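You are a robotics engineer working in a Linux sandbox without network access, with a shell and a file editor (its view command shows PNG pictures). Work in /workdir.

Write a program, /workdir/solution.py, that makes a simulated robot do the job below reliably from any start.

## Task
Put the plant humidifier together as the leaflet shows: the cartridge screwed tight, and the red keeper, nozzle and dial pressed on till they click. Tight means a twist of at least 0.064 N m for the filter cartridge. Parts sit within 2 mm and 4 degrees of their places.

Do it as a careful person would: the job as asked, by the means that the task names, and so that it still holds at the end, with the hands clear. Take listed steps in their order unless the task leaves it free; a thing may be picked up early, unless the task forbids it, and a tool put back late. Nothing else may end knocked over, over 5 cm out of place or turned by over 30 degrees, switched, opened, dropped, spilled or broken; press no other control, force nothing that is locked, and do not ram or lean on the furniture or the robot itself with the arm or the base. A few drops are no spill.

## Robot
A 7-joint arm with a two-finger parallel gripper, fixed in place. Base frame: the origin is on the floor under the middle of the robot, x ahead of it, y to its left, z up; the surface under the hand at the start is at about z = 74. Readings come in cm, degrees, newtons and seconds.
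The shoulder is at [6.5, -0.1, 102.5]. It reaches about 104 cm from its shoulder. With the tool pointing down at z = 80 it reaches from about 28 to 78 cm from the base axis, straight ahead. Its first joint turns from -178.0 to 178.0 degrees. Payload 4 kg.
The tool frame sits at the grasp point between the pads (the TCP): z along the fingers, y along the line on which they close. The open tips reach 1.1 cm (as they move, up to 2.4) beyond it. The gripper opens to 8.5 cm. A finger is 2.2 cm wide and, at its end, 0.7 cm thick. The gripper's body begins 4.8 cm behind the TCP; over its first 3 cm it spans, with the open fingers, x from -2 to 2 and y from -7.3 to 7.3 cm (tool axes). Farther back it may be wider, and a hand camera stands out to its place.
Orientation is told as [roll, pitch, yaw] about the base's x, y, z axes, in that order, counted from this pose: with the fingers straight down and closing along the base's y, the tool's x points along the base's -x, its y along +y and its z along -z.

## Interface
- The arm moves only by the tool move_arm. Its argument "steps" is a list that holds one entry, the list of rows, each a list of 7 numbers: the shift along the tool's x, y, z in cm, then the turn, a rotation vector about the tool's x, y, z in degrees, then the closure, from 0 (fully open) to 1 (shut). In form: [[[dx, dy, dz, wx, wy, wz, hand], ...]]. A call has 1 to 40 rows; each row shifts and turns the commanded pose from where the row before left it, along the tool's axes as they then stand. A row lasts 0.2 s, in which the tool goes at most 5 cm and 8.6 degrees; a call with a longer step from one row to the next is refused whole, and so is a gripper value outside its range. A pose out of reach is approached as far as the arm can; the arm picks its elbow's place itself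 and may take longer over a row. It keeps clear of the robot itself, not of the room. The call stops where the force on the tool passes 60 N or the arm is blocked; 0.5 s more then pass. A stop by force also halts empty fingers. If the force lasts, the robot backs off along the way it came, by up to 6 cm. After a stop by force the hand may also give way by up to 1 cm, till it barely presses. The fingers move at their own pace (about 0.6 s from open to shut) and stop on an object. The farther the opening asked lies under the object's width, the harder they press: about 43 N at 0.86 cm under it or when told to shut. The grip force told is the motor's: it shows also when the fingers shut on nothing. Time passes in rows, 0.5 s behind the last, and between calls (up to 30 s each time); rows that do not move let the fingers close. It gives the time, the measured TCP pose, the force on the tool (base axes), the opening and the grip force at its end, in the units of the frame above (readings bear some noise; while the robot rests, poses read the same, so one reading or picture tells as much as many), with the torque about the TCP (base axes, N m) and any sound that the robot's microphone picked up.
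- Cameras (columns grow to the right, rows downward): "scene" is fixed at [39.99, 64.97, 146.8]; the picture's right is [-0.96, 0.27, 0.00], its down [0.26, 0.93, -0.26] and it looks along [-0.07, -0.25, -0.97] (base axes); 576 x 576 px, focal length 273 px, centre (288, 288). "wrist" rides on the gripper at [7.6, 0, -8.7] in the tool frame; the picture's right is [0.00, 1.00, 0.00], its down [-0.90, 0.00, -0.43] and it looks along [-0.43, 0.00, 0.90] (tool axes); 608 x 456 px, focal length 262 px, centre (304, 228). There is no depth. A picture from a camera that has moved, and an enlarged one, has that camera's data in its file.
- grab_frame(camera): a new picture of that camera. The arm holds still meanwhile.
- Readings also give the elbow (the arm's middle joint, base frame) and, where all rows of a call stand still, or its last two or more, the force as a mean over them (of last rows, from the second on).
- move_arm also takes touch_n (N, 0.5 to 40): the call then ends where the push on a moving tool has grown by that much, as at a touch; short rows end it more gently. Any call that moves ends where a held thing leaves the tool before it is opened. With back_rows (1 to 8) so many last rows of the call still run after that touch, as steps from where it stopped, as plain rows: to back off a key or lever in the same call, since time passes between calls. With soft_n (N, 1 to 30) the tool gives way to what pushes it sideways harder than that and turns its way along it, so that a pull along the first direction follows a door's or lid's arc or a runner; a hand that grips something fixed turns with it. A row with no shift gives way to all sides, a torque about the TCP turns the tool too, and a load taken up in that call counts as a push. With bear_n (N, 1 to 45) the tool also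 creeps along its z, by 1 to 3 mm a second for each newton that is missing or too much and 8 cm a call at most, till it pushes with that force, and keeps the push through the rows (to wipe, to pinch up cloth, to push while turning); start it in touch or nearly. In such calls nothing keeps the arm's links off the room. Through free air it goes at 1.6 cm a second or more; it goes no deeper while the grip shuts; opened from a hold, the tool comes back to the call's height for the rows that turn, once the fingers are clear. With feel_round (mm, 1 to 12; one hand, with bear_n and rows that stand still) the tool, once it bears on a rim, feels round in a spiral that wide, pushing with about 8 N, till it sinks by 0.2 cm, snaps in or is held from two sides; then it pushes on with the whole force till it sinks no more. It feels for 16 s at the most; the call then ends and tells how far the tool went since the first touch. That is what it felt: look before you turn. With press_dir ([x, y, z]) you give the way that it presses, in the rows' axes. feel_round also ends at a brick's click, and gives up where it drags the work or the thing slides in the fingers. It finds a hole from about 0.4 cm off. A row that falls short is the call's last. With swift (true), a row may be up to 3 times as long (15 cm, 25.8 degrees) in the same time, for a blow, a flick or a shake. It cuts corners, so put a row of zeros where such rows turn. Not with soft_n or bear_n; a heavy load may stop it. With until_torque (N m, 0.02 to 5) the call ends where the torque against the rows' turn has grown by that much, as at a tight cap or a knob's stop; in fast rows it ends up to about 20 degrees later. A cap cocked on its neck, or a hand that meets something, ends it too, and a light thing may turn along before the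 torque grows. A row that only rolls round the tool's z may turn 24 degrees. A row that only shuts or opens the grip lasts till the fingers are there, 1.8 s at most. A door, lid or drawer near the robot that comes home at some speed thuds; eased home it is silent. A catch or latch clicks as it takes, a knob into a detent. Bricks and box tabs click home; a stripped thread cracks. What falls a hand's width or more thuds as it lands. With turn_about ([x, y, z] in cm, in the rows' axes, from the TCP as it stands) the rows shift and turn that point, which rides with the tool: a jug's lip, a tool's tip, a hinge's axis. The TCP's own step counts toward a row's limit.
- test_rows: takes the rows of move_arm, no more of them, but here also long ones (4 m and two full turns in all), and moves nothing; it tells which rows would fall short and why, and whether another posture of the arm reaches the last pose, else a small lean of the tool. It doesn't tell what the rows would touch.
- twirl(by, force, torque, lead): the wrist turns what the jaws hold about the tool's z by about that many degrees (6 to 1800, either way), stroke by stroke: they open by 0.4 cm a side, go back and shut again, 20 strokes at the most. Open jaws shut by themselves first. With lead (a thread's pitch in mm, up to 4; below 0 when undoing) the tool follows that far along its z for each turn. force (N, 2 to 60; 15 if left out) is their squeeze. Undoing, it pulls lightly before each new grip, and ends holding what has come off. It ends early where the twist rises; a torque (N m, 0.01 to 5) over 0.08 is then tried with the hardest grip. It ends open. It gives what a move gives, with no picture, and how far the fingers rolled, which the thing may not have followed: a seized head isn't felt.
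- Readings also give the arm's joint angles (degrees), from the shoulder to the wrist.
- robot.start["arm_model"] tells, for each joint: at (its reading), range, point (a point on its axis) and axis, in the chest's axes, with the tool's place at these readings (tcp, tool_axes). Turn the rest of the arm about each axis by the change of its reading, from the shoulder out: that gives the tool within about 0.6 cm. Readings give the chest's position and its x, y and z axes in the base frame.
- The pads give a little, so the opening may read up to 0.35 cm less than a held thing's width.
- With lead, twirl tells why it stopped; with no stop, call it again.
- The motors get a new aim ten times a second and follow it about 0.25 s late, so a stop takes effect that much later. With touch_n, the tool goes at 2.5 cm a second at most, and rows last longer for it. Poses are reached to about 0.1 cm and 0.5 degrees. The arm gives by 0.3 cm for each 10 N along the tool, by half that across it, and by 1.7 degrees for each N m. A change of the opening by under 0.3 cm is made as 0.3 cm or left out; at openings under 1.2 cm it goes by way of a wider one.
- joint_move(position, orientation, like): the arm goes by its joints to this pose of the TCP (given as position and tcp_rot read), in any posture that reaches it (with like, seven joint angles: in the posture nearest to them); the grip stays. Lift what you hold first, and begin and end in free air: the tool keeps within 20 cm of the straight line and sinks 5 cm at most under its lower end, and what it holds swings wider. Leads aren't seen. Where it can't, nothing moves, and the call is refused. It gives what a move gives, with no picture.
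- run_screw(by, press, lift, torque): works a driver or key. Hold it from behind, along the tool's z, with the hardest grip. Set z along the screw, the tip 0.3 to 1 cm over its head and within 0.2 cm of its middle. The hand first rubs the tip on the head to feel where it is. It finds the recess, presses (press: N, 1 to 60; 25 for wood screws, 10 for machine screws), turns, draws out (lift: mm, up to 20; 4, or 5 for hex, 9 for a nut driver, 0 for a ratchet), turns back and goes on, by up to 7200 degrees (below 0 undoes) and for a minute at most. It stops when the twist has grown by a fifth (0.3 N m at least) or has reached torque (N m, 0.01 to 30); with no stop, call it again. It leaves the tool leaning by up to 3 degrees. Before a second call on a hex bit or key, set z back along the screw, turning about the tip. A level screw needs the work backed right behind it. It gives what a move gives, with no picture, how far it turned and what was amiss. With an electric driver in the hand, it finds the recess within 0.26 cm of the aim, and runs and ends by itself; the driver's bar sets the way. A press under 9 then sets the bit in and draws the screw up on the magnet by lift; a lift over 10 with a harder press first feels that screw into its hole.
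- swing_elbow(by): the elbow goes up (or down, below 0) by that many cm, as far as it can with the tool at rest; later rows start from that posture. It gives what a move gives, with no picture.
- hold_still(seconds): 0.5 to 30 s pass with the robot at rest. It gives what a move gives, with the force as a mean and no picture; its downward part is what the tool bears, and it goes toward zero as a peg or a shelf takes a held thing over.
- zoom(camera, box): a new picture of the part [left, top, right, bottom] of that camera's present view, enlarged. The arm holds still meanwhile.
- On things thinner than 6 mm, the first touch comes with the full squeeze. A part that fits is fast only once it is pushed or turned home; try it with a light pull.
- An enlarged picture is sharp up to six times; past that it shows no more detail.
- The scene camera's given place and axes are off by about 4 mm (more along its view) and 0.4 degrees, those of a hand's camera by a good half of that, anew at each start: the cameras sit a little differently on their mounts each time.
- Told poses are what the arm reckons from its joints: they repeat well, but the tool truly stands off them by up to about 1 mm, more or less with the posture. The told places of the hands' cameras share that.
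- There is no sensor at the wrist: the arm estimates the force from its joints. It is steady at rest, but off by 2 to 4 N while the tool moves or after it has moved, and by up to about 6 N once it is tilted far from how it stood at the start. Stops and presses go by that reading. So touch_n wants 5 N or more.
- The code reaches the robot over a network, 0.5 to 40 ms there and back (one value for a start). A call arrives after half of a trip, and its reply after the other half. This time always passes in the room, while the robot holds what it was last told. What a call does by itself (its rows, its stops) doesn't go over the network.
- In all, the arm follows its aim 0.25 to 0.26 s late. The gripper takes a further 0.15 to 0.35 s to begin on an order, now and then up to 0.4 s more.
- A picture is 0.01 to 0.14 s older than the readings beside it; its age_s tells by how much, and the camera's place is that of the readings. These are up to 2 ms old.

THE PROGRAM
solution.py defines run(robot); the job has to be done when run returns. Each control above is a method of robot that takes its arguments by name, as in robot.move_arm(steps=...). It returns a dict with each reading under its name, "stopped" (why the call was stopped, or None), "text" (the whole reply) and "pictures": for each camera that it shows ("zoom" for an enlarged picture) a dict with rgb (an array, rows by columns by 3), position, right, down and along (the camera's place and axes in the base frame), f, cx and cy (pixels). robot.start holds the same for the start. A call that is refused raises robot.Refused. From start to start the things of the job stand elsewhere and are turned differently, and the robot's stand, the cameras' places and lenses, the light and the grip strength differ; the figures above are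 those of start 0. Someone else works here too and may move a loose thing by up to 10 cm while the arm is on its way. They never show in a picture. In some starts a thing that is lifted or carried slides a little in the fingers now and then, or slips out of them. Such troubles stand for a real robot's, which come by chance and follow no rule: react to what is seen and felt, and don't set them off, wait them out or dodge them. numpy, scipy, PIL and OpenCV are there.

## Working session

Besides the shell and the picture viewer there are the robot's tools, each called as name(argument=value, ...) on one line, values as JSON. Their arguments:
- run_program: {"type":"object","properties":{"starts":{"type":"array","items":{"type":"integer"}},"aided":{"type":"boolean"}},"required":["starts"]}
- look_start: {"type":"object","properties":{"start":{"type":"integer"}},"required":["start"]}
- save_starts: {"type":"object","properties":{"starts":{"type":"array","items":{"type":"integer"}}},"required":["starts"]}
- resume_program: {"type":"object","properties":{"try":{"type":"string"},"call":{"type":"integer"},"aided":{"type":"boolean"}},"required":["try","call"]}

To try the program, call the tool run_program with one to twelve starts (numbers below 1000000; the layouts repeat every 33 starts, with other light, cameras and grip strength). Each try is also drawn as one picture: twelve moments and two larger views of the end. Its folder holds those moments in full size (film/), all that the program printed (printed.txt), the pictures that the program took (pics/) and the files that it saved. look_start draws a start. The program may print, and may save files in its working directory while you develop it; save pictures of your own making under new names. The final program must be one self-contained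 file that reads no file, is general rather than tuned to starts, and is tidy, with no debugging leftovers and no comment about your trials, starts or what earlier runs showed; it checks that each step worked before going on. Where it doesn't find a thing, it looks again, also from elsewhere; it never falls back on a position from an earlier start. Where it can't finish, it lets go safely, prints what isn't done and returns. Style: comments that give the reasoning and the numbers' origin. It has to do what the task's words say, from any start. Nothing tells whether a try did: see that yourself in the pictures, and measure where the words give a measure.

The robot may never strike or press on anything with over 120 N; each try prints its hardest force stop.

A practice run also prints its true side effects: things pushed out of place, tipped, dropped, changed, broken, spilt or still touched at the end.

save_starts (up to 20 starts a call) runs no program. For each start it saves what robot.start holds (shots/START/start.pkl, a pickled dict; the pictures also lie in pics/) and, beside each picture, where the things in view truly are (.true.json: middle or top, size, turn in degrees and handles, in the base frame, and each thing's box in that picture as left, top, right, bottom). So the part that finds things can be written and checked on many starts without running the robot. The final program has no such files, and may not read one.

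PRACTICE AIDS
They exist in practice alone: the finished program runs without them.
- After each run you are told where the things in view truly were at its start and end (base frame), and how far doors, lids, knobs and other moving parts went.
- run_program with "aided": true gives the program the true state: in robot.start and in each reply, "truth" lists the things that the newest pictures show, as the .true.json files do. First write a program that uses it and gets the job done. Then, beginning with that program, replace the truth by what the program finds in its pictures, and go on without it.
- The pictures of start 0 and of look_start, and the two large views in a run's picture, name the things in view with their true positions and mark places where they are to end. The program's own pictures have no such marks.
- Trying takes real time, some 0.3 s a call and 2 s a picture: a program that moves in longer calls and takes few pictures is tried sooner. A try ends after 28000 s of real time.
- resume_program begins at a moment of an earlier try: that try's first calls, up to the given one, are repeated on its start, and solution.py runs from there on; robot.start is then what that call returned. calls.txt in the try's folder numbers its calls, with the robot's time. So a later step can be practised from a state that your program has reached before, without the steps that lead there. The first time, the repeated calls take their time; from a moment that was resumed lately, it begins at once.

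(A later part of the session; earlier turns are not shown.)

View /workdir/runs/039_start135/film.png

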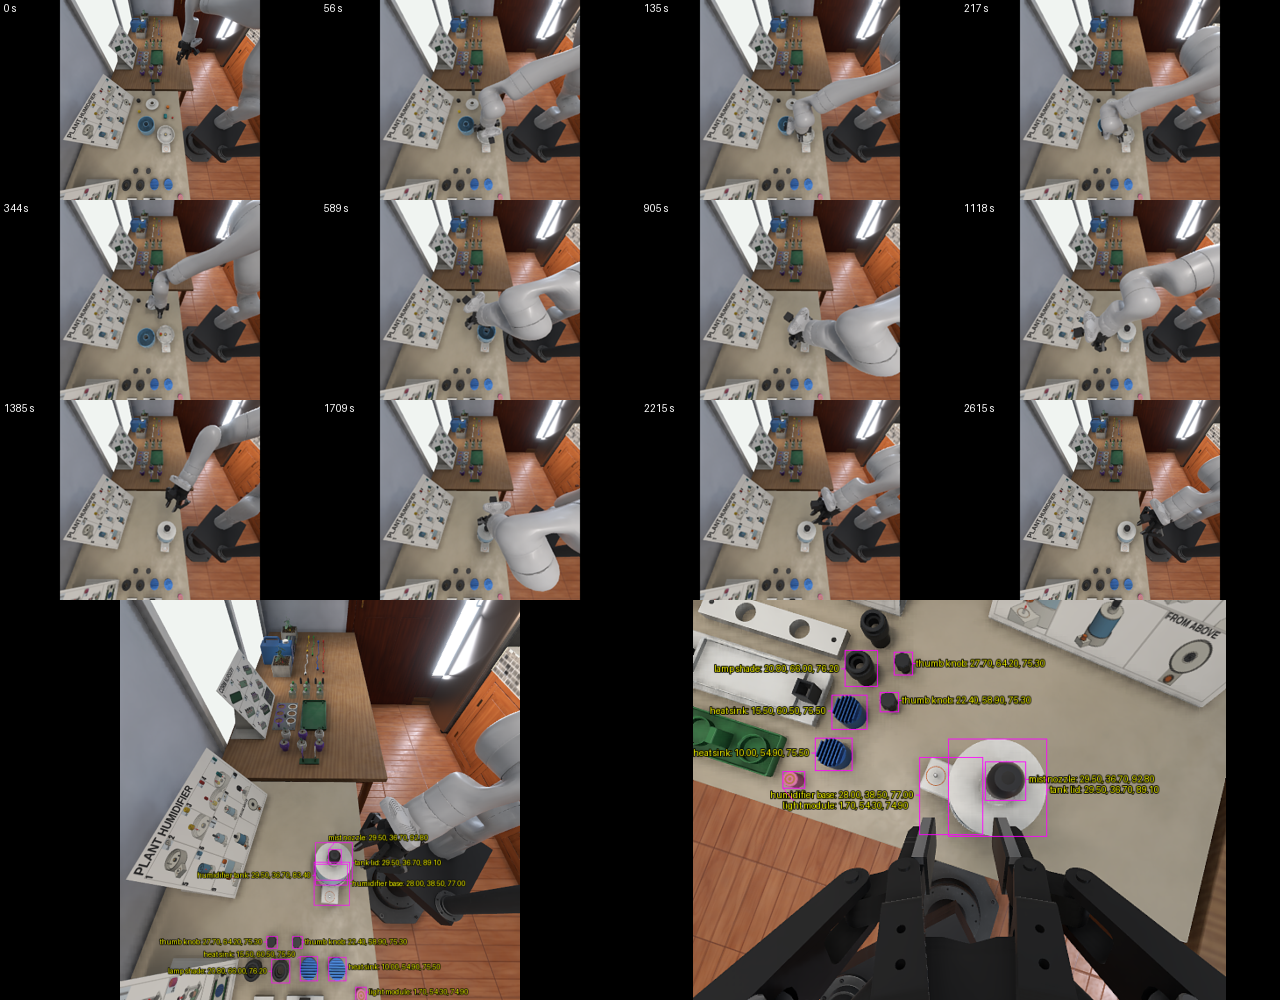

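```bash
cd /workdir && ls && wc -l src/*.py && cat src/00_header.py src/10_geometry.py src/20_parts.py
```

```text
__pycache__
dev
pics
runs
shots
solution.py
src
start0
t1.py
v
     9 src/00_header.py
   243 src/10_geometry.py
   202 src/20_parts.py
   220 src/30_vision.py
   197 src/40_finding.py
   138 src/50_arm.py
   466 src/60_bench.py
   344 src/70_scout.py
   362 src/80_fitter.py
  2181 total
"""Puts the plant humidifier together in the leaflet's order.

The parts are found by their colours in the wrist camera's pictures and then measured by
fitting their known outlines to enlarged pictures. The job goes in rounds: look over the
bench, plan the next move for the first part that is not done, make it, and check it. So
a part that was moved, or that slid or slipped out of the fingers, is simply met again
in the next round.
"""

import re
from collections import Counter, namedtuple
from contextlib import contextmanager, suppress
from functools import cached_property, lru_cache
from itertools import product

import cv2
import numpy as np
from scipy import ndimage
from scipy.spatial.transform import Rotation

# --------------------------------------------------------------------------
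# Poses and the arm's reach. Lengths are in cm, angles in degrees. A pose is
# (point, matrix whose columns are the axes), in the base frame.
# --------------------------------------------------------------------------

X, Y, Z = np.eye(3)
ROT_ZERO = np.diag([-1.0, 1.0, -1.0])    # the tool's axes where tcp_rot reads 0
SHOULDER = np.array([6.0, 0.0, 102.5])   # this and the lengths: from arm_model
UPPER_ARM, FOREARM, WRIST_TO_TCP = 42.1, 31.4, 31.0
STRETCH = 72.0                           # 1.5 short of straight, where the arm is singular


class Trouble(Exception):
    """Something did not work; the text says what."""


def norm(v):
    return np.linalg.norm(v, axis=-1)


def unit(v):
    return v / np.maximum(norm(v), 1e-9)[..., None]


def wrap(angle):
    return (angle + 180.0) % 360.0 - 180.0


def azimuth(v):
    return np.degrees(np.arctan2(v[1], v[0]))


def level(angle):
    """The horizontal unit vector with that azimuth."""
    return np.array([np.cos(np.radians(angle)), np.sin(np.radians(angle)), 0.0])


def turn(vector):
    """The rotation matrix of a rotation vector in degrees."""
    return cv2.Rodrigues(np.radians(np.asarray(vector, float)))[0]


def turn_between(start, end):
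    """The rotation vector that takes start to end, in start's own axes."""
    return Rotation.from_matrix(start.T @ end).as_rotvec(degrees=True)


def compose(outer, inner):
    return outer[0] + outer[1] @ inner[0], outer[1] @ inner[1]


def relative(outer, pose):
    """The pose in the frame of outer."""
    return (pose[0] - outer[0]) @ outer[1], outer[1].T @ pose[1]


def raised(pose, height):
    return pose[0] + height * Z, pose[1]


def angle_between(a, b):
    return np.degrees(np.arccos(np.clip(unit(a) @ unit(b), -1.0, 1.0)))


def axes_along(axis):
    """Some right-handed axes whose z is the given one."""
    x = unit(np.cross(Y if abs(axis[1]) < 0.9 else X, axis))
    return np.column_stack([x, np.cross(axis, x), axis])


def upright_or_flat(axes):
    """The axes, turned so that their z is exactly vertical or level."""
    z = axes[:, 2]
    rest = np.sign(z[2]) * Z if abs(z[2]) > 0.7 else unit(z * [1, 1, 0])
    return turn(unit(np.cross(z, rest)) * angle_between(z, rest)) @ axes


def hand_axes(heading, tilt):
    """Tool axes with a level closing line and the camera's side towards heading.

    With a positive tilt the fingers point that way too and the camera rises.
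    """
    return turn(Z * heading) @ np.diag([1.0, -1.0, -1.0]) @ turn(Y * tilt)


def heading_and_tilt(axes):
    heading = azimuth(axes[:, 1]) + 90.0
    return heading, np.degrees(np.arctan2(axes[:, 2] @ level(heading), -axes[2, 2]))


def outward(point):
    """The azimuth of a point as seen from the shoulder."""
    return azimuth(point - SHOULDER)


def reach(points):
    """The level distance of points from the shoulder."""
    return norm((points - SHOULDER)[..., :2])


def posture(point, axes, slack=0.0):
    """Joint angles for a pose with the elbow on top, or None if it is out of reach.

    The wrist is kept bent one way: through straight it would flip, and wind its joints up.
    Goals keep a margin to all limits, and the ways to them may use a share of it as slack.
    """
    to_wrist = point - WRIST_TO_TCP * axes[:, 2] - SHOULDER
    span = norm(to_wrist)
    # Nearer than 27 the elbow meets its 145 degree limit; over the base, joint 1 spins.
    if not 28.0 - slack < span < STRETCH + 0.5 * slack or norm(to_wrist[:2]) < 17.0 - 2 * slack:
        return None
    bend = 180.0 - np.degrees(np.arccos(
        (UPPER_ARM ** 2 + FOREARM ** 2 - span ** 2) / (2 * UPPER_ARM * FOREARM)))
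    lean = angle_between(to_wrist, Z) - np.degrees(np.arccos(
        (UPPER_ARM ** 2 + span ** 2 - FOREARM ** 2) / (2 * UPPER_ARM * span)))
    swing = azimuth(to_wrist)
    wrist = (turn(Z * swing) @ turn(Y * (lean + bend))).T @ axes
    roll, pitch = azimuth(wrist[:, 2]), angle_between(wrist[:, 2], Z)
    spin = wrap(azimuth(((turn(Z * roll) @ turn(Y * pitch)).T @ wrist)[:, 0]) + 180.0)
    # The limits are 175, 117 and 175.
    if max(abs(roll) - 125.0, 20.0 - pitch, pitch - 108.0, abs(spin) - 150.0) > 7.0 * slack:
        return None
    return np.array([swing, lean, 0.0, bend, -roll, pitch, -spin])


def pose_of(joints):
    """The pose that has that posture."""
    swing, lean, _, bend, roll, pitch, spin = joints
    upper = turn(Z * swing) @ turn(Y * lean)
    fore = upper @ turn(Y * bend)
    axes = fore @ turn(-Z * roll) @ turn(Y * pitch) @ turn(Z * (180.0 - spin))
    return SHOULDER + (UPPER_ARM * upper + FOREARM * fore + WRIST_TO_TCP * axes)[:, 2], axes


def strain(joints):
    """A cost from 0 to about 1 for postures near a limit or a singularity."""
    _, _, _, bend, roll, pitch, spin = np.abs(joints)
    return (max(0.0, abs(bend - 85.0) - 40.0) / 50.0 + max(0.0, abs(pitch - 65.0) - 30.0) / 50.0
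            + max(0.0, roll - 45.0) / 150.0 + (spin / 200.0) ** 2)


def poses_along(start, end, step, step_angle):
    """Poses on the straight way after start up to end, no more than the given steps apart."""
    shift, twist = end[0] - start[0], turn_between(start[1], end[1])
    count = max(1, int(np.ceil(max(norm(shift) / step, norm(twist) / step_angle))))
    return [(start[0] + share * shift, start[1] @ turn(share * twist))
            for share in np.linspace(0.0, 1.0, count + 1)[1:]]


def swing_along(start, end, step, step_angle):
    """The same with the hand turning as evenly turning joints would, within their limits.

    The joints would also take it round in a loop; it does that only where it cannot go straight.
    """
    joints = posture(*start, 1.0), posture(*end, 1.0)
    probe = [pose_of(between) for between in np.linspace(*joints, 5)]
    count = max(len(poses_along(a, b, step / 4, step_angle / 4)) for a, b in zip(probe, probe[1:]))
    loop = [pose_of(between) for between in np.linspace(*joints, count + 1)[1:]]
    line = list(zip(np.linspace(start[0], end[0], count + 1)[1:], (axes for _, axes in loop)))
    return line if all(posture(*pose, 1.0) is not None for pose in line) else loop


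def within_reach(pose):
    """The pose, shifted towards or from the shoulder as far as the arm needs, or None."""
    away = level(outward(pose[0]))
    for shift in sorted(np.arange(-30.0, 20.0, 0.5), key=abs):
        if posture(pose[0] + shift * away, pose[1], 1.0) is not None:
            return pose[0] + shift * away, pose[1]
    return None


# --------------------------------------------------------------------------
# The hand's shape, as balls (x, y, z, radius) in the tool frame. The figures
# are from the robot's description and from pictures of the hand.
# --------------------------------------------------------------------------

WIDEST = 8.5
CAMERA_AT = np.array([7.58, 0.0, -8.85])
CAMERA_PITCH = 25.5                      # so with this tilt the camera looks straight down
CAMERA_AXES = np.column_stack([Y, turn(-Y * CAMERA_PITCH) @ -X, turn(-Y * CAMERA_PITCH) @ Z])


def tip_reach(opening):
    """How far the tips stand beyond the TCP: they swing on links 5.7 long."""
    return 1.1 + 0.95 * (np.sqrt(5.68 ** 2 - (opening / 2 - 0.54) ** 2) - 4.3)


@lru_cache(maxsize=None)
def hand_balls(opening):
    inner, tip = opening / 2, tip_reach(opening)
    knuckle = (5.6 + 0.08 * opening, -6.5 - 0.29 * opening)
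    bars = []    # (x, from (y, z), to (y, z), radius, number of balls)
    for x in (-0.77, -0.26, 0.26, 0.77):
        bars.append((x, (inner + 0.33, tip - 0.33), (inner + 0.33, tip - 3.6), 0.35, 6))
    for x in (-1, 1):
        bars += [(0.4 * x, (inner + 0.9, tip - 1.1), (inner + 0.9, tip - 4.0), 0.45, 4),
                 (1.35 * x, (inner + 0.7, tip - 4.6), (1.3, -8.0), 0.65, 5),
                 (0.8 * x, (inner + 2.5, tip - 5.1), knuckle, 0.8, 6)]
    bars += [(0.0, (inner + 1.3, tip - 4.7), (inner + 2.0, tip - 5.0), 0.75, 2)]
    bars += [(0.0, (0.8, -6.4), (2.8, -8.3), 1.75, 3),         # palm
             (-4.4, (1.1, -9.0), (1.1, -11.4), 1.3, 3),        # box opposite the camera
             (6.3, (1.2, -15.6), (3.2, -15.6), 2.1, 2)]        # housing behind the camera
    half = np.array([[x, y, z, radius] for x, a, b, radius, count in bars
                     for y, z in np.linspace(a, b, count)])
    middle = [[8.1, 0, -9.9, 2.2], [5.0, 0, -12.0, 1.0], [0, 0, -13.0, 4.0]]    # camera, coupling
    middle += [[0, 0, z, 4.8] for z in (-17.0, -21.0, -26.0, -31.0)]            # wrist
    return np.vstack([half, half * [1, -1, 1, 1], middle])


def placed(balls, pose):
    return np.column_stack([pose[0] + balls[:, :3] @ pose[1].T, balls[:, 3]])


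# --------------------------------------------------------------------------
# Obstacles: each gives the distance from points to it, below 0 inside.
# --------------------------------------------------------------------------

def block(middle, half_sizes):
    def distance(points):
        excess = np.abs(points - middle) - half_sizes
        return norm(np.maximum(excess, 0.0)) + np.minimum(excess.max(axis=-1), 0.0)
    return distance


def distance_to(region):
    """The same for the cells of a grid, counted in cells."""
    return ndimage.distance_transform_edt(~region) - ndimage.distance_transform_edt(region)


def clearance(balls, obstacles):
    return min((float(np.min(distance(balls[:, :3]) - balls[:, 3])) for distance in obstacles),
               default=np.inf)


# --------------------------------------------------------------------------
# The kit. Every part is turned about its own z, with z = 0 at its foot. The
# outlines (radius, height) were measured in pictures of the parts.
# --------------------------------------------------------------------------

def circle(radius, z, count):
    return np.array([radius * level(a) + z * Z for a in np.linspace(0, 360, int(count), False)])


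class Solid:
    """A solid of revolution; marks are further circles that show on its surface."""

    CELL = 0.02

    def __init__(self, outline, marks=(), at=(0.0, 0.0, 0.0)):
        self.outline, self.at = np.array(outline, float), np.array(at, float)
        self.circles = [c for c in (*outline, *marks) if c[0] > 0]
        self.radius, self.height = self.outline.max(axis=0)
        self.corner = np.array([-self.radius, self.outline[:, 1].min()]) - 1.0
        size = (np.array([self.radius, self.height]) + 1.0 - self.corner) / self.CELL
        filled = np.zeros(size[::-1].astype(int) + 1, np.uint8)
        for side in (1, -1):
            corners = np.rint((self.outline * [side, 1] - self.corner) / self.CELL)
            cv2.fillPoly(filled, [corners.astype(np.int32)], 1)
        self.field = self.CELL * distance_to(filled > 0)

    def distance(self, points):
        points = points - self.at
        cell = (np.stack([norm(points[..., :2]), points[..., 2]], -1) - self.corner) / self.CELL
        known = np.clip(cell, 0, np.array(self.field.shape[::-1]) - 1)
        index = np.rint(known).astype(int)
        return self.field[index[..., 1], index[..., 0]] + self.CELL * norm(cell - known)

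    def filling(self, count):
        """Points in the material, from its outer half."""
        spread = np.random.default_rng(0).uniform([-1, -1, 0], 1, (100 * count, 3))
        points = spread * [self.radius, self.radius, self.height]
        points = points[self.distance(self.at + points) < -0.12]
        radii = norm(points[:, :2])
        return self.at + points[radii > max(np.median(radii), radii.max() - 0.6)][:count]

    def edges(self, eye):
        """Points and tangents of the circles, and of the flanks as seen from the eye."""
        points = [p for r, z in self.circles for p in circle(r, z, 16 + 22 * np.sqrt(r) + 8 * r)]
        tangents = list(unit(np.cross(Z, points)))
        eye = eye - self.at
        for (r0, z0), (r1, z1) in zip(self.outline, self.outline[1:]):
            if z1 - z0 < 0.4:
                continue
            grazing = (r0 + (r1 - r0) / (z1 - z0) * (eye[2] - z0)) / max(norm(eye[:2]), 1e-6)
            if abs(grazing) >= 1:
                continue
            for side in (-1, 1):
                ray = level(azimuth(eye) + side * np.degrees(np.arccos(grazing)))
                ends = np.array([r0 * ray + z0 * Z, r1 * ray + z1 * Z])
                count = int(4 + 5 * (z1 - z0))
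                points += list(np.linspace(*ends, count + 2)[1:-1])
                tangents += [unit(ends[1] - ends[0])] * count
        return np.array(points) + self.at, np.array(tangents)


class Part:
    """A part's shape and what is known of it."""

    def __init__(self, name, colour, solids, waist, tips_at, boxes=()):
        self.name, self.colour, self.solids, self.boxes = name, colour, solids, boxes
        self.waist, self.tips_at = waist, tips_at    # gripped at this width, down to this height
        self.radius, self.height = solids[0].radius, solids[0].height
        self.long, self.large = self.height > 4 * self.radius, max(self.height, self.radius) > 5.0
        self.rolls = self.radius < 4.0    # the wider ones land flat if they fall
        self.core = solids[0].filling(80)
        self.halo = np.vstack([circle(self.radius + 0.7, share * self.height, 20)
                               for share in (0.0, 0.3, 0.7, 1.0)])
        self.balls = self.lining()
        self.pose = None         # None while it is lost or in the hand
        self.last_seen = None    # where to begin looking for it then
        self.tumbled = False     # it may lie any way up
        self.host, self.seated, self.done = None, False, False
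        self.rise = 0.0          # its foot's height over the table in the end

    def goes_on(self, host, place, depth, entered, fastening, drop=0.0):
        self.host, self.place, self.rise = host, place, host.rise + place[2]
        self.depth, self.entered, self.fastening, self.drop = depth, entered, fastening, drop

    def lining(self):
        """Balls that line the part's outside, in its own frame."""
        balls = []
        for solid in self.solids:
            size = min(0.5, solid.radius)
            low = solid.outline[:, 1].min()
            for z in np.linspace(low + size, solid.height - size, 2 + int(solid.height / 2.5)):
                ring = solid.at + circle(solid.radius - size, z, 4 + 4 * solid.radius)
                balls += [[*point, size] for point in ring]
        for middle, half_sizes in self.boxes:
            balls += [[*(middle + (half_sizes - 0.5) * signs), 0.5]
                      for signs in product((-1, 0, 1), repeat=3)]
        return np.array(balls)

    def obstacle(self, pose=None):
        foot, axes = pose or self.pose
        pieces = [solid.distance for solid in self.solids] + [block(*box) for box in self.boxes]
        return lambda points: np.min([piece((points - foot) @ axes) for piece in pieces], axis=0)

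    def edges(self, pose, eye):
        """Edge points and tangents in the part's own frame."""
        found = [solid.edges((eye - pose[0]) @ pose[1]) for solid in self.solids]
        return np.vstack([f[0] for f in found]), np.vstack([f[1] for f in found])

    def point(self, local):
        return self.pose[0] + self.pose[1] @ np.asarray(local, float)

    def centred(self, middle, axes):
        """The pose with those axes that has the part's middle there."""
        return middle - axes[:, 2] * self.height / 2, axes

    @property
    def seat(self):
        return self.host.point(self.place)

    @property
    def mouth(self):
        return self.seat + self.depth * Z

    @property
    def bottom(self):
        """The point of the surface under its middle."""
        return self.middle - Z * (self.radius if self.lying else self.height / 2)

    @property
    def middle(self):
        return self.point(Z * self.height / 2)

    @property
    def axis(self):
        return self.pose[1][:, 2]

    @property
    def lying(self):
        return abs(self.axis[2]) < 0.5


# Places in the base's frame, whose x points at the control box.
FLOOR, LEDGE, BOX_TOP = 3.4, 4.4, 2.7
POST = np.array([0.0, -3.2, 0.0])
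STUD = np.array([0.0, 3.2, 0.0])
SPINDLE = np.array([8.9, 0.0, 0.0])
CONTROL_BOX = np.array([[8.2, 0.0, BOX_TOP / 2], [2.6, 2.6, BOX_TOP / 2]])    # middle, half sizes
LID_PLATE = 1.1    # the height of the lid's flat top over its foot


def make_kit():
    """The parts by name, in the leaflet's order."""
    base = Part("base", "white", [
        Solid([(0, 0), (6, 0), (6, 5.17), (5.92, 5.29), (5.72, 5.29), (5.54, 5.07), (5.54, LEDGE),
               (5, LEDGE), (5, FLOOR), (1.1, FLOOR), (1.1, 4.19), (0.94, 4.37), (0, 4.37)],
              marks=[(0.7, 4.38)]),
        Solid([(0, FLOOR), (0.3, FLOOR), (0.3, 5.2), (0.24, 5.2), (0.24, 5.9), (0.13, 6), (0, 6)],
              at=POST),
        Solid([(0, FLOOR), (0.41, FLOOR), (0.41, 4.19), (0.31, 4.36), (0, 4.36)], at=STUD),
        Solid([(0, BOX_TOP), (0.3, BOX_TOP), (0.3, 3.6), (0.2, 3.7), (0, 3.7)],
              marks=[(1.5, BOX_TOP), (1.64, BOX_TOP)], at=SPINDLE)], 2.2, 3.65, [CONTROL_BOX])
    ring = Part("float ring", "yellow", [Solid(
        [(0.5, 0), (1.1, 0), (1.1, 1.4), (0.5, 1.4), (0.38, 1.28), (0.38, 0.12)])], 2.2, 0.4)
    keeper = Part("keeper", "red", [Solid(
        [(0.35, 0), (0.7, 0), (0.7, 1.3), (0.6, 1.4), (0, 1.4), (0, 0.9), (0.25, 0.9),
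         (0.25, 0.1)])], 1.4, 0.35)
    cartridge = Part("cartridge", "teal", [Solid(
        [(0.57, 0), (1.25, 0), (1.25, 1.35), (1.29, 1.35), (1.29, 3.08), (1.17, 3.2), (0, 3.2),
         (0, 1.1), (0.42, 1.1), (0.42, 0.15)])], 2.6, 2.15)
    tank = Part("tank", "blue", [Solid(
        [(1.45, 2.6), (5.1, 2.6), (5.1, 0), (5.5, 0), (5.5, 10), (5.22, 10), (5.09, 9.85),
         (5.09, 3), (1.77, 3), (1.77, 10), (1.57, 10), (1.45, 9.85)])], 3.55, 7.8)
    pipe = Part("pipe", "grey", [Solid(
        [(0.97, 0), (1.38, 0), (1.38, 14.1), (1.25, 14.1), (1.25, 14.88), (1.14, 15),
         (0.97, 15)])], 2.76, 11.8)
    lid = Part("lid", "white", [Solid(
        [(1.48, 0.7), (4.8, 0.7), (4.8, 0), (5.05, 0), (5.05, 0.7), (5.5, 0.7), (5.5, LID_PLATE),
         (2.1, LID_PLATE), (2.1, 2.8), (1.48, 2.8)])], 4.2, 1.4)
    nozzle = Part("nozzle", "black", [Solid(
        [(1.4, 0), (1.7, 0), (1.7, 2), (1.15, 2.7), (0, 2.7), (0, 1), (1.27, 1),
         (1.27, 0.12)])], 3.4, 0.4)
    dial = Part("dial", "orange", [Solid(
        [(0.42, 0), (1.3, 0), (1.26, 1.68), (1.14, 1.8), (0, 1.8), (0, 1.1), (0.31, 1.1),
         (0.31, 0.1)])], 2.6, 0.4)

    # What each part goes on, where its foot ends up in that part's frame, how far above
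    # that it first meets it, under what height it has surely gone in, and how it is
    # fastened. The fingers have no room between the base's boss and ledge, so the ring
    # slides down the last bit of its post by itself.
    ring.goes_on(base, POST + FLOOR * Z, 2.6, 1.3, "laid", drop=0.8)
    keeper.goes_on(base, POST + 5.2 * Z, 0.8, 0.5, "pressed")
    cartridge.goes_on(base, STUD + FLOOR * Z, 1.0, 0.65, "screwed")
    tank.goes_on(base, LEDGE * Z, 0.9, 0.3, "laid")
    pipe.goes_on(tank, (FLOOR - LEDGE) * Z, 11.0, 0.4, "laid")
    lid.goes_on(pipe, 10.3 * Z, 4.0, 0.3, "laid")
    nozzle.goes_on(pipe, 14.1 * Z, 0.9, 0.7, "pressed")
    dial.goes_on(base, SPINDLE + 2.85 * Z, 0.85, 0.55, "pressed")
    cartridge.tumbled = True    # the leaflet's other parts stand; this one comes on its side
    return {part.name: part
            for part in (base, ring, keeper, cartridge, tank, pipe, lid, nozzle, dial)}
```

```bash
cd /workdir && cat src/50_arm.py src/60_bench.py
```

```text
# --------------------------------------------------------------------------
# The robot
# --------------------------------------------------------------------------

TOUCH = 7.0    # N; a touch that is sought. The reading is off by up to 4 while the arm moves.
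BUMP = 11.0    # N; a touch that should not be


class Arm:
    """The robot's controls in terms of poses, with its latest readings."""

    def __init__(self, robot):
        self.robot = robot
        self.mount = (CAMERA_AT, CAMERA_AXES)    # the wrist camera in the tool frame
        self.lens = {k: robot.start["pictures"]["wrist"][k] for k in ("f", "cx", "cy")}
        self.clicked = False
        self.note(robot.start)
        self.asked, self.unloaded = self.width, self.force

    def note(self, reply):
        self.reply, self.width = reply, reply["grip_width"]
        self.force = np.array(reply["ft_force"])
        axes = Rotation.from_euler("xyz", reply["tcp_rot"], degrees=True).as_matrix() @ ROT_ZERO
        self.pose = np.array(reply["position"]), axes
        self.clicked |= bool(re.search(r"heard:.*(snap|click)", reply["text"]))
        log_reply(reply)  #DEV

    def call(self, control, **arguments):
        """Run a control; gives the reason if it was stopped."""
        log_call(control, arguments)  #DEV
        try:
            self.note(getattr(self.robot, control)(**arguments))
        except self.robot.Refused as refusal:
            raise Trouble(f"{control} was refused: {refusal}") from refusal
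        return self.reply["stopped"]

    def follow(self, poses, **options):
        """Move through the poses, one row each unless that is too long, and let the arm settle."""
        legs = zip([self.pose, *poses], poses)
        poses = [pose for a, b in legs for pose in poses_along(a, b, 4.5, 8.0)]    # limits: 5, 8.6
        closure = float(np.clip(1.0 - self.asked / WIDEST, 0.0, 1.0))
        rows = [[*map(float, relative(a, b)[0]), *map(float, turn_between(a[1], b[1])), closure]
                for a, b in zip([self.pose, *poses], poses)]
        stopped = None
        while rows and not stopped:
            stopped, rows = self.call("move_arm", steps=[rows[:40]], **options), rows[40:]
        self.call("hold_still", seconds=0.7)    # it creeps for about half a second
        return stopped

    def shift(self, by, step=1.0, **options):
        """Move straight, by so much a row."""
        end = self.pose[0] + by, self.pose[1]
        return self.follow(poses_along(self.pose, end, step, 1.0), **options)

    def trim(self, goal, within, lever=np.zeros(3)):
        """Steer onto a pose close by, judged at a point of the tool; joints stick by 0.1 cm."""
        for gain in (1.0, 1.0, 0.7, 0.7, 0.5):
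            point, axes = self.pose[0] + self.pose[1] @ lever, self.pose[1]
            miss, twist = goal[0] + goal[1] @ lever - point, turn_between(axes, goal[1])
            if norm(miss * [1, 1, 0.5]) < within and norm(twist * [1, 1, 0.3]) < 0.5:
                break
            axes = axes @ turn(gain * twist * (norm(twist) > 0.3))
            aim = point + gain * miss - axes @ lever, axes
            if self.follow(poses_along(self.pose, aim, 0.8, 3.0), touch_n=BUMP):
                break

    def tare(self):
        """Take the present force reading for none: it depends on the posture."""
        self.unloaded = self.force

    @property
    def load(self):
        """How hard the tool presses down."""
        return (self.force - self.unloaded)[2]

    def bear(self, load):
        """Move as far as the arm's springiness needs for it to press straight down that hard.

        The tool yields a little every way, and more about the shoulder and the elbow.
        """
        more = self.force - self.unloaded - load * Z
        levers = self.pose[0] - SHOULDER, self.pose[0] - self.reply["elbow"]
        self.shift(0.03 * more + 1e-5 * sum(np.cross(np.cross(r, more), r) for r in levers), 0.15)

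    def unwind(self):
        """Roll the last joint back from its stop, the hand being in free air."""
        roll = self.reply["joint angles"][6] - np.clip(self.reply["joint angles"][6], -90, 90)
        if roll:
            self.follow([(self.pose[0], self.pose[1] @ turn(Z * roll))])

    def jaws(self, opening):
        opening = float(np.clip(opening, 0.0, WIDEST))
        if abs(opening - self.asked) > 0.05:
            self.asked = opening
            self.follow([self.pose])

    def raise_elbow(self):
        """The elbow wanders sideways in long moves; the plans count on its being on top."""
        if abs(self.reply["joint angles"][2]) > 20.0:
            self.call("swing_elbow", by=30.0)
            self.call("hold_still", seconds=0.7)

    def straighten(self):
        """Joints 1 and 3 also wind against each other, which only a move by the joints undoes."""
        joints = posture(*self.pose, 1.0)
        if joints is not None and abs(self.reply["joint angles"][2]) > 20.0:
            with suppress(Trouble):
                self.call("joint_move", position=self.reply["position"],
                          orientation=self.reply["tcp_rot"], like=joints.tolist())
                self.call("hold_still", seconds=0.7)
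                say('  straightened', self.reply['joint angles'])  #DEV

    def view(self, picture, pose=None):
        pose = pose or self.pose
        return View(picture, compose(pose, self.mount), placed(hand_balls(self.width), pose))

    def snap(self):
        """The wrist camera's whole picture."""
        reply = self.robot.grab_frame(camera="wrist")
        note_truth(reply)  #DEV
        return self.view(reply["pictures"]["wrist"])

    def close_up(self, points, margin):
        """An enlarged wrist picture that shows the points with a margin in cm round them."""
        lens = self.view(self.lens)
        points = np.atleast_2d(points)[:, :3]
        pixels, size = lens.project(points), lens.size
        need = np.ptp(pixels, axis=0) / 2 + margin * lens.scale(points.mean(axis=0))
        # Sharp up to six times; over 55 pixels a cm would show only the parts' flutes.
        least = max(1 / 6, lens.scale(points.mean(axis=0)) / 55.0)
        half = size / 2 * min(1.0, max((2 * need / size).max(), least))
        middle = np.clip((pixels.min(axis=0) + pixels.max(axis=0)) / 2, half, size - half)
        box = [int(round(v)) for v in (*(middle - half), *(middle + half))]
        reply = self.robot.zoom(camera="wrist", box=box)
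        note_truth(reply)  #DEV
        return self.view(reply["pictures"]["zoom"])


# --------------------------------------------------------------------------
# Grips. A grip is the part's pose in the tool frame. The pads close across the part's
# axis, so the hand may turn freely about it between taking and placing. Only a part
# that lies awkwardly is taken by its ends, to be laid down in a better place.
# --------------------------------------------------------------------------

PAD = 1.1       # half a pad's width
ROOM = 0.7      # how far the jaws open beyond a part to let it go
HOVER = 4.0     # from so far above, the hand comes straight down
INLAND = 14.0   # a small part that falls a hand's length may bounce and roll so far
HANDY = (42.0, 63.0)    # between these distances from the shoulder it may both point down and tilt
HEADINGS = np.arange(-150.0, 151.0, 15.0)    # counted from outward
TILTS = np.arange(-65.0, 66.0, 5.0)

# A way to take a part: its cost, the hand's pose, and the opening on the way down.
Grasp = namedtuple("Grasp", "cost hand opening")
# A way to set a part down: where, the hand's heading, and the part's quarter turns from upright.
Berth = namedtuple("Berth", "spot heading quarters")
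# A part's way from a grasp to a berth, or to its seat if there is no berth.
Move = namedtuple("Move", "cost part grasp berth", defaults=[None])


def standing_grip(part, tilt):
    """The grip on an upright part; a tilted pad takes it near its lower corner."""
    axes = hand_axes(0.0, tilt)
    edge = np.array([-0.65 * np.clip(tilt / 25.0, -1, 1), 0.0, tip_reach(part.waist)])
    height = part.tips_at + (PAD - abs(edge[0])) * abs(np.sin(np.radians(tilt)))
    return relative((height * Z - axes @ edge, axes), (np.zeros(3), np.eye(3)))


def lying_grasps(part, pose, side, tilt, by_ends=False):
    """The hand's poses at a lying part, with the camera at its top (side 1) or foot (-1).

    To take it by its ends, the hand is a quarter turn farther round.
    """
    foot, axis = pose[0], pose[1][:, 2]
    heading = azimuth(side * axis) + 90.0 * by_ends
    axes, slant = hand_axes(heading, tilt), np.clip(tilt / 25.0, -1, 1)
    # The pads' lower corner goes 0.3 over the surface. For standing the part up, it goes
    # so far from the foot that the other corner will be clear of the table. Between the
    # ends it stays short of the middle, so that the other corner is not beyond the part.
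    along = 0.35 + 2 * PAD * np.cos(np.radians(tilt)) if side * tilt < -20 and not by_ends else 0.0
    shares = (0.8, 0.5, 0.2) if part.long else (np.clip(along / part.height, 0.5, 0.7),)
    foot = foot - by_ends * slant * min(0.9, part.radius - 0.4) * level(heading)
    edge = axes @ [-PAD * slant, 0.0, tip_reach(part.waist)]
    return [(foot + share * part.height * axis - (part.radius - 0.3) * Z - edge, axes)
            for share in shares]


def endwise(grip):
    """1 or -1 if the part's axis runs along the closing line, else 0."""
    return round(grip[1][1, 2])


def width_in(part, grip):
    return part.height if endwise(grip) else part.waist


def upright_tilt(grip):
    """The hand's tilt at which the part in it is upright.

    Held by its ends it never is; then it counts as lying with the hand straight down.
    """
    return -90.0 if endwise(grip) else np.degrees(np.arctan2(grip[1][0, 2], -grip[1][2, 2]))


def holding(grip, foot, heading):
    """The hand's pose that has the held part upright, with its foot at a place."""
    axes = hand_axes(heading, upright_tilt(grip))
    return foot - axes @ grip[0], axes


def berthed(part, grip, berth):
    """The hand's pose at a berth, and how far the part has to drop for the pads to stay clear."""
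    axes = hand_axes(berth.heading, upright_tilt(grip) + 90.0 * berth.quarters)
    middle = berth.spot + Z * (part.radius if berth.quarters % 2 else part.height / 2)
    point = middle - axes @ (grip[0] + grip[1][:, 2] * part.height / 2)
    lowest = point[2] + axes[2, 2] * tip_reach(part.waist) - PAD * abs(axes[2, 0])
    drop = max(0.0, berth.spot[2] + 0.2 - lowest)
    return (point + drop * Z, axes), drop


def cheapest(options):
    """The first-ranked of (cost, ...) options, or None if none has a finite cost."""
    return min((o for o in options if np.isfinite(o[0])), key=lambda o: o[0], default=None)


# --------------------------------------------------------------------------
# What stands on the bench, and plans for the hand among it
# --------------------------------------------------------------------------

class Bench:
    def __init__(self):
        self.top = 74.0    # the task's figure; measured later with the camera's mount
        self.kit = make_kit()
        self.base, *self.steps = self.kit.values()
        self.ground = None
        self.unrest, self.dice = 0.0, np.random.default_rng(0)

    def whim(self):
        """A chance cost, so that a plan that has failed is not made again just as it was."""
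        return self.dice.uniform(0.0, self.unrest)

    def stir(self, amount):
        """Let chance count for more, up to what a tight place costs."""
        self.unrest = min(0.6, self.unrest + amount)

    def table(self, points):
        return points[..., 2] - self.top

    def parts(self, *skipped):
        """The parts whose places are known, as obstacles."""
        return [p.obstacle() for p in self.kit.values() if p.pose is not None and p not in skipped]

    def things(self, *skipped):
        return self.parts(*skipped) + ([self.ground.distance] if self.ground else [])

    def place(self, part, pose):
        """Note a part's pose; what is seated on it goes along."""
        part.pose = pose
        for other in self.kit.values():
            if other.host is part and other.seated:
                self.place(other, pose and (other.seat, np.eye(3)))

    def lose(self, part, where=None):
        """Forget a part's pose; it is to be looked for again, and may lie any way up."""
        part.last_seen = part.middle if where is None else where
        part.seated, part.done, part.tumbled = False, False, True
        self.place(part, None)
        if part is self.base and not self.kit["keeper"].seated:    # a jolt may throw the ring off
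            self.kit["float ring"].done = False

    def surfaces(self):
        """Heights and colours of what a dropped part may lie on: the table, and the bowl or lid."""
        lid = self.kit["lid"]
        rise = lid.rise + LID_PLATE if lid.seated else FLOOR
        return [(self.top, "table"), (self.top + rise, "white")]

    def on_table(self, points):
        """Which points are on the free table and within the arm's reach; the map may lack 6 cm."""
        near = reach(points) < 92.0
        if not self.ground:
            return near
        return near & (self.ground.inland(points) > -6.0) & (self.ground.distance(points) > 0.0)

    def rests(self, part, pose):
        """Whether a part can be there: on the table beside the others, or on the base's top."""
        with self.supposing():
            part.pose = pose
            middle, aloft = part.middle, part.bottom[2] > self.top + 1.0
        if aloft:
            return self.base.pose is not None and norm((middle - self.base.pose[0])[:2]) < 5.5
        return self.on_table(middle) and all(
            norm((middle - other.middle)[:2]) > (other.radius + part.radius) / 2
            for other in self.kit.values() if other is not part and other.pose)

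    @contextmanager
    def supposing(self):
        """Changes to the parts' poses within this are taken back."""
        poses = {part: part.pose for part in self.kit.values()}
        try:
            yield
        finally:
            for part, pose in poses.items():
                part.pose = pose

    def rate(self, pose, opening, rise=HOVER, own=None):
        """The cost of bringing the hand straight down to a pose; infinite if it cannot be done."""
        postures = [posture(*raised(pose, height)) for height in (-0.5, rise)]
        if any(joints is None for joints in postures):
            return np.inf
        balls = hand_balls(opening)
        swept = np.vstack([placed(balls, raised(pose, h)) for h in np.linspace(0, rise, 4)])
        if clearance(swept, [self.table] + ([own.obstacle()] if own else [])) < 0.1:
            return np.inf
        if own:    # the camera has to see the part that is to be taken, too
            eye = pose[0] + pose[1] @ CAMERA_AT + rise * Z
            sight = np.linspace([*eye, 0.0], [*(pose[0] + pose[1][:, 2]), 1.0], 16)[:-3]
< truncated lines 319-330 >
...and in lying_grasps(part, part.pose, side, tilt, by_ends)]
        elif part is self.base:    # by its boss, closing between the post and the stud
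            groups = [[holding(standing_grip(part, t), bottom, azimuth(side * part.pose[1][:, 1]))]
                      for side in (1, -1) for t in (0.0, 10.0, 20.0)]
        else:
            headings = outward(bottom) + HEADINGS
            groups = [[holding(standing_grip(part, t), bottom, heading) for heading in headings]
                      for t in TILTS[np.abs(TILTS) <= 50]]

        def best(group, opening, penalty):
            penalty += abs(heading_and_tilt(group[0][1])[1]) / 100
            return cheapest(Grasp(penalty + self.rate(hand, opening, own=part), hand, opening)
                            for hand in group)

        return list(filter(None, (best(group, width + 1.6, 0.0) or best(group, width + 0.8, 0.4)
                                  for group in groups)))

    def seating(self, part, grip):
        """The cost and the hand's heading for bringing a part in that grip to its seat."""
        if part.fastening == "screwed":    # the hand swings all round, about its own axis
            if abs(upright_tilt(grip)) > 2.5:
                return np.inf, None
            swept = [placed(hand_balls(part.waist + 1.2), holding(grip, part.seat, heading))
                     for heading in range(0, 360, 20)]
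            if clearance(np.vstack(swept), self.things(self.base, part)) < 0.2:
                return np.inf, None
        foot, rise = part.seat + part.drop * Z, max(HOVER, part.depth + 1.5)
        return cheapest((self.rate(holding(grip, foot, heading), part.waist + ROOM, rise), heading)
                        for heading in outward(foot) + HEADINGS) or (np.inf, None)

    def room_at(self, points, part):
        """How far the table is free round the points, the part itself aside."""
        gaps = [distance(points + height * Z) for distance in self.parts(part) for height in (1, 4)]
        return np.min([self.ground.room(points), *gaps], axis=0)

    def fan(self, centre, radii, angles):
        """Points on the table at these distances from the shoulder and angles from a centre."""
        return np.array([SHOULDER * [1, 1, 0] + radius * level(outward(centre) + angle)
                         for radius, angle in product(radii, angles)]) + self.top * Z

    def handy_points(self):
        return self.fan(self.base.pose[0], np.arange(*HANDY, 1.5), np.arange(-45.0, 46.0, 1.5))

    def spots(self, part, lying, avoid):
        """Up to ten free places to set a part down; roomy, handy and near ones first."""
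        points = self.handy_points()
        room = self.room_at(points, part) - (max(part.radius, part.height / 2) if lying
                                             else part.radius)
        merit = (np.minimum(room, 6.0) - 0.1 * np.abs(reach(points) - np.mean(HANDY))
                 - 0.05 * norm(points - part.middle)
                 + 0.25 * np.minimum(self.ground.inland(points), INLAND))
        if avoid is not None:    # the hand needs up to 20 round a part
            merit += 0.4 * np.minimum(norm(points - avoid), 20.0)
        spots = []
        for i in np.argsort(-merit):
            if len(spots) < 10 and room[i] > 1.5 and all(norm(points[i] - s) > 5 for s in spots):
                spots.append(points[i])
        return spots

    def standing_up(self, part, pose, onward):
        """The cost of standing a part up that lay so.

        Setting it down costs the same wherever it lay; onward keeps that for each grip.
        """
        costs = []
        with self.supposing():
            part.pose = pose
            for side, tilt in product((1, -1), (45.0, 55.0, 65.0)):
                hand = lying_grasps(part, pose, side, -side * tilt)[0]
                grasp = Grasp(0.0, hand, part.waist + 1.6)
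                cost = self.rate(grasp.hand, grasp.opening, own=part)
                if np.isfinite(cost) and (side, tilt) not in onward:
                    move = self.berthing(part, [grasp], False)
                    onward[side, tilt] = move.cost if move else np.inf
                costs.append(cost + onward.get((side, tilt), 0.0))
        return min(costs)

    def berthing(self, part, grasps, lying, avoid=None):
        """The cheapest move that leaves a part upright, or lying, in a handy place."""
        options, onward, spots, start = [], {}, self.spots(part, lying, avoid), part.pose
        ways = list(product(grasps, (1, -1) if lying else (0,), HEADINGS))
        with self.supposing():
            part.pose = None
            for spot in spots:
                later = {}    # what standing it up from this spot will cost
                for grasp, quarters, heading in ways:
                    grip = relative(grasp.hand, start)
                    berth = Berth(spot, outward(spot) + heading, quarters)
                    pose, drop = berthed(part, grip, berth)
                    if drop > 0.7 or abs(wrap(upright_tilt(grip) + 90 * quarters)) > TILTS[-1] + 1:
                        continue
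                    cost = grasp.cost + drop + self.rate(pose, width_in(part, grip) + ROOM)
                    if lying and np.isfinite(cost):
                        way = heading, quarters, endwise(grip)
                        if way not in later:
                            later[way] = self.standing_up(part, compose(pose, grip), onward)
                        cost += later[way]
                    options.append(Move(cost, part, grasp, berth))
                if any(move.cost < 1.5 + 0.3 * lying for move in options):
                    break
        return cheapest(options)

    def shifting(self, part, lying, avoid=None):
        """The same from all of a part's grasps; from those by its ends if no other will do."""
        move = self.berthing(part, self.grasps(part), lying, avoid)
        if not move and lying and part.lying and not part.long:
            move = self.berthing(part, self.grasps(part, by_ends=True), lying, avoid)
        return move

    def own_move(self, part):
        """The next move of a part towards its seat, or None if the hand has no room for one.

        A part that cannot go straight there is first stood up in a handy place, and one
        that cannot be stood up from where it is, is first laid down there.
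        """
        grasps, start = self.grasps(part), part.pose
        with self.supposing():
            part.pose = None
            move = cheapest(
                Move(grasp.cost + self.seating(part, relative(grasp.hand, start))[0], part, grasp)
                for grasp in grasps if start[1][2, 2] > 0.9)
            if move or part.seated or np.isinf(self.seat_cost(part)):
                return move
        return self.shifting(part, False) or self.shifting(part, True)

    def next_move(self, part):
        """The part's own move, or one by which a neighbour, or at last the base, makes room."""
        move = self.own_move(part)
        loose = [p for p in self.steps if p is not part and p.pose and not p.seated]
        loose.sort(key=lambda p: min(p.obstacle()(part.middle), p.obstacle()(part.seat)))
        for count, other in enumerate(loose[:3]):
            if move:
                break
            with self.supposing():
                for nearer in loose[:count + 1]:
                    nearer.pose = None
                helps = self.own_move(part)
            move = helps and self.shifting(other, other.lying, part.middle)
        if not move:
            with self.supposing():
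                self.place(self.base, None)
                helps = part.pose is None or self.grasps(part)
            move = helps and self.base_move(bearable=0.0, gain=-0.2)
        if not move:
            raise Trouble(f"the hand cannot get at the {part.name}")
        return move

    def fetching(self, current):
        """A move that brings a later part near, if the growing stack would bar the way to it."""
        for count, part in enumerate(self.steps):
            if part is current or part.seated or not part.pose or not self.kit["cartridge"].done:
                continue
            with self.supposing():
                self.stack(self.steps[:count])
                barred = reach(part.middle) > HANDY[1] + 1.0 and not any(
                    grasp.cost < 0.9 for grasp in self.grasps(part))
            move = barred and self.shifting(part, part.lying)
            if move:
                return move
        return None

    def stack(self, parts):
        for part in parts:
            part.pose = part.seat, np.eye(3)

    def seat_cost(self, part):
        """The cost of seating a part in the grip that suits best."""
        return min(self.seating(part, standing_grip(part, tilt))[0] + abs(tilt) / 100
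                   for tilt in (0.0, 10.0, 20.0, 30.0, 40.0))

    def base_cost(self, pose):
        """How hard the two most awkward steps would be with the base there."""
        cartridge, dial = self.kit["cartridge"], self.kit["dial"]
        with self.supposing():
            self.place(self.base, pose)
            cost = 0.0 if cartridge.done else self.seat_cost(cartridge)
            self.stack(self.steps)    # the dial goes on beside the whole stack
            dial.pose = None
            return cost + self.seat_cost(dial)

    def base_move(self, bearable=1.3, gain=0.2):
        """A move that lowers the base's cost by the gain, if that is more than is bearable."""
        base, start = self.base, self.base.pose
        now = self.base_cost(start)
        if now < bearable or self.kit["tank"].seated:    # the tank covers the boss
            return None
        points = self.handy_points()
        options = []
        for point, off in product(points[self.room_at(points, base) > base.radius + 1.5],
                                  np.arange(-90.0, 91.0, 15.0)):
            pose = point, turn(Z * (outward(point) + 180.0 + off))
            underside = placed(base.balls[base.balls[:, 2] < 1.0], pose)[:, :3] - 0.5 * Z
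            gap = self.room_at(underside, base).min() - 0.5
            # Best is well within reach, with the control box half towards the robot, room
            # for a finger all round, and little carrying.
            far = max(0.0, reach(point) - 55.0)
            if gap > 1.0:
                options.append((far / 8 + abs(abs(off) - 45) / 120 + max(0.0, 4.0 - gap) / 2
                                + norm(point - start[0]) / 15 + 2 * self.whim(), pose))
        grasps = self.grasps(base)
        for _, pose in sorted(options, key=lambda option: option[0])[:30]:
            with self.supposing():
                base.pose = None
                ends = [compose(pose, relative(start, grasp.hand)) for grasp in grasps]
                move = cheapest(Move(grasp.cost + self.rate(end, base.waist + ROOM), base, grasp,
                                     Berth(pose[0], heading_and_tilt(end[1])[0], 0))
                                for grasp, end in zip(grasps, ends))
            if move and self.base_cost(pose) < min(now - gain, 2.0):
                return move
        return None

    def inward(self, start, balls):
        """A low way from near the table's edge, for a part that would roll off it in a fall."""
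        way, inland, obstacles = [raised(start, 1.5)], self.ground.inland, self.things()
        while inland(way[-1][0]) < INLAND and way[-1][0][2] < start[0][2] + HOVER + 1.0:
            point, axes = way[-1]
            steps = [(point + 1.5 * level(angle), axes) for angle in range(0, 360, 30)]
            steps = [pose for pose in steps
                     if inland(pose[0]) > inland(point) + 0.6 and posture(*pose) is not None
                     and clearance(placed(balls, pose), obstacles) > 1.0]
            way.append(max(steps, key=lambda pose: inland(pose[0]), default=raised(way[-1], 1.5)))
        return way

    def route(self, start, goal, balls, step, unseen):
        """Three legs of poses from start to goal: up, across and down.

        The way across is as low as keeps 1.5 from all things, and over the height of
        unseen ones.
        """
        obstacles, margin = [self.table, *self.things()], 1.5

        def room(poses, floor=0.0):
            swept = np.vstack([placed(balls, pose) for pose in poses])
            return min(clearance(swept, obstacles), clearance(swept, [self.table]) - floor)

        # Close to its ends a way cannot be freer than they are.
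        needs = [min(margin, room([pose])) - 0.15 for pose in (start, goal)]
        hop = norm((goal[0] - start[0])[:2]) < 1.0 and norm(turn_between(start[1], goal[1])) < 10
        climbs, lowest = ([start], [goal]), max(start[0][2], goal[0][2])
        for height in np.arange(lowest, max(lowest + 1.0, self.top + 44.0), 1.5):
            for climb, end, need in zip(climbs, (start, goal), needs):
                below = climb[-1][0][2]
                for z in np.linspace(below, height, 2 + int(height - below))[1:]:
                    climb.append(within_reach(raised(end, z - end[0][2])))
                    if climb[-1] is None or room(climb[-1:]) < need:
                        raise Trouble("no free way up or down for the hand")
            tops = climbs[0][-1], climbs[1][-1]
            floor, need = (0.0, min(needs)) if hop else (unseen, margin - 0.15)
            across = swing_along(*tops, step / 2, 3.5)
            if room(across, floor) >= need:
                # The arm lags, and would cut the first corner without a pause.
                return climbs[0][1:] + [tops[0]], across[::-2][::-1], climbs[1][-2::-1]
        raise Trouble("no free way across for the hand")

    def viewpoint(self, part, height, distance, side=Z, slant=0.0, facing=0.0):
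        """A free pose whose camera sees a point of a part's axis, from above or from a side."""
        target, way = part.point(height * Z), turn(np.cross(Z, side) * slant) @ Z
        if hidden(target[None], target + distance * way, self.parts(part))[0]:
            return None
        options = []
        for farther, heading, tilt in product((0, 4, 8), HEADINGS, np.arange(-10.0, 46.0, 5.0)):
            eye = target + (distance + farther) * way
            axes = hand_axes(outward(target) + heading, tilt)
            pose = eye - axes @ CAMERA_AT, axes
            # Where the target would show: the fingers fill the picture's lower part.
            seen = unit((target - eye) @ axes @ CAMERA_AXES)
            joints = posture(*pose) if seen[2] > 0.82 and seen[1] < 0.2 else None
            if joints is not None:
                options.append((strain(joints) + 3 * (1 - seen[2]) + abs(heading - facing) / 200
                                + farther / 8 + self.whim(), pose))
        obstacles = [self.table, *self.things()]
        for _, pose in sorted(options, key=lambda option: option[0]):
            if clearance(placed(hand_balls(WIDEST), pose), obstacles) > 2.0:
                return pose
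        return None
```

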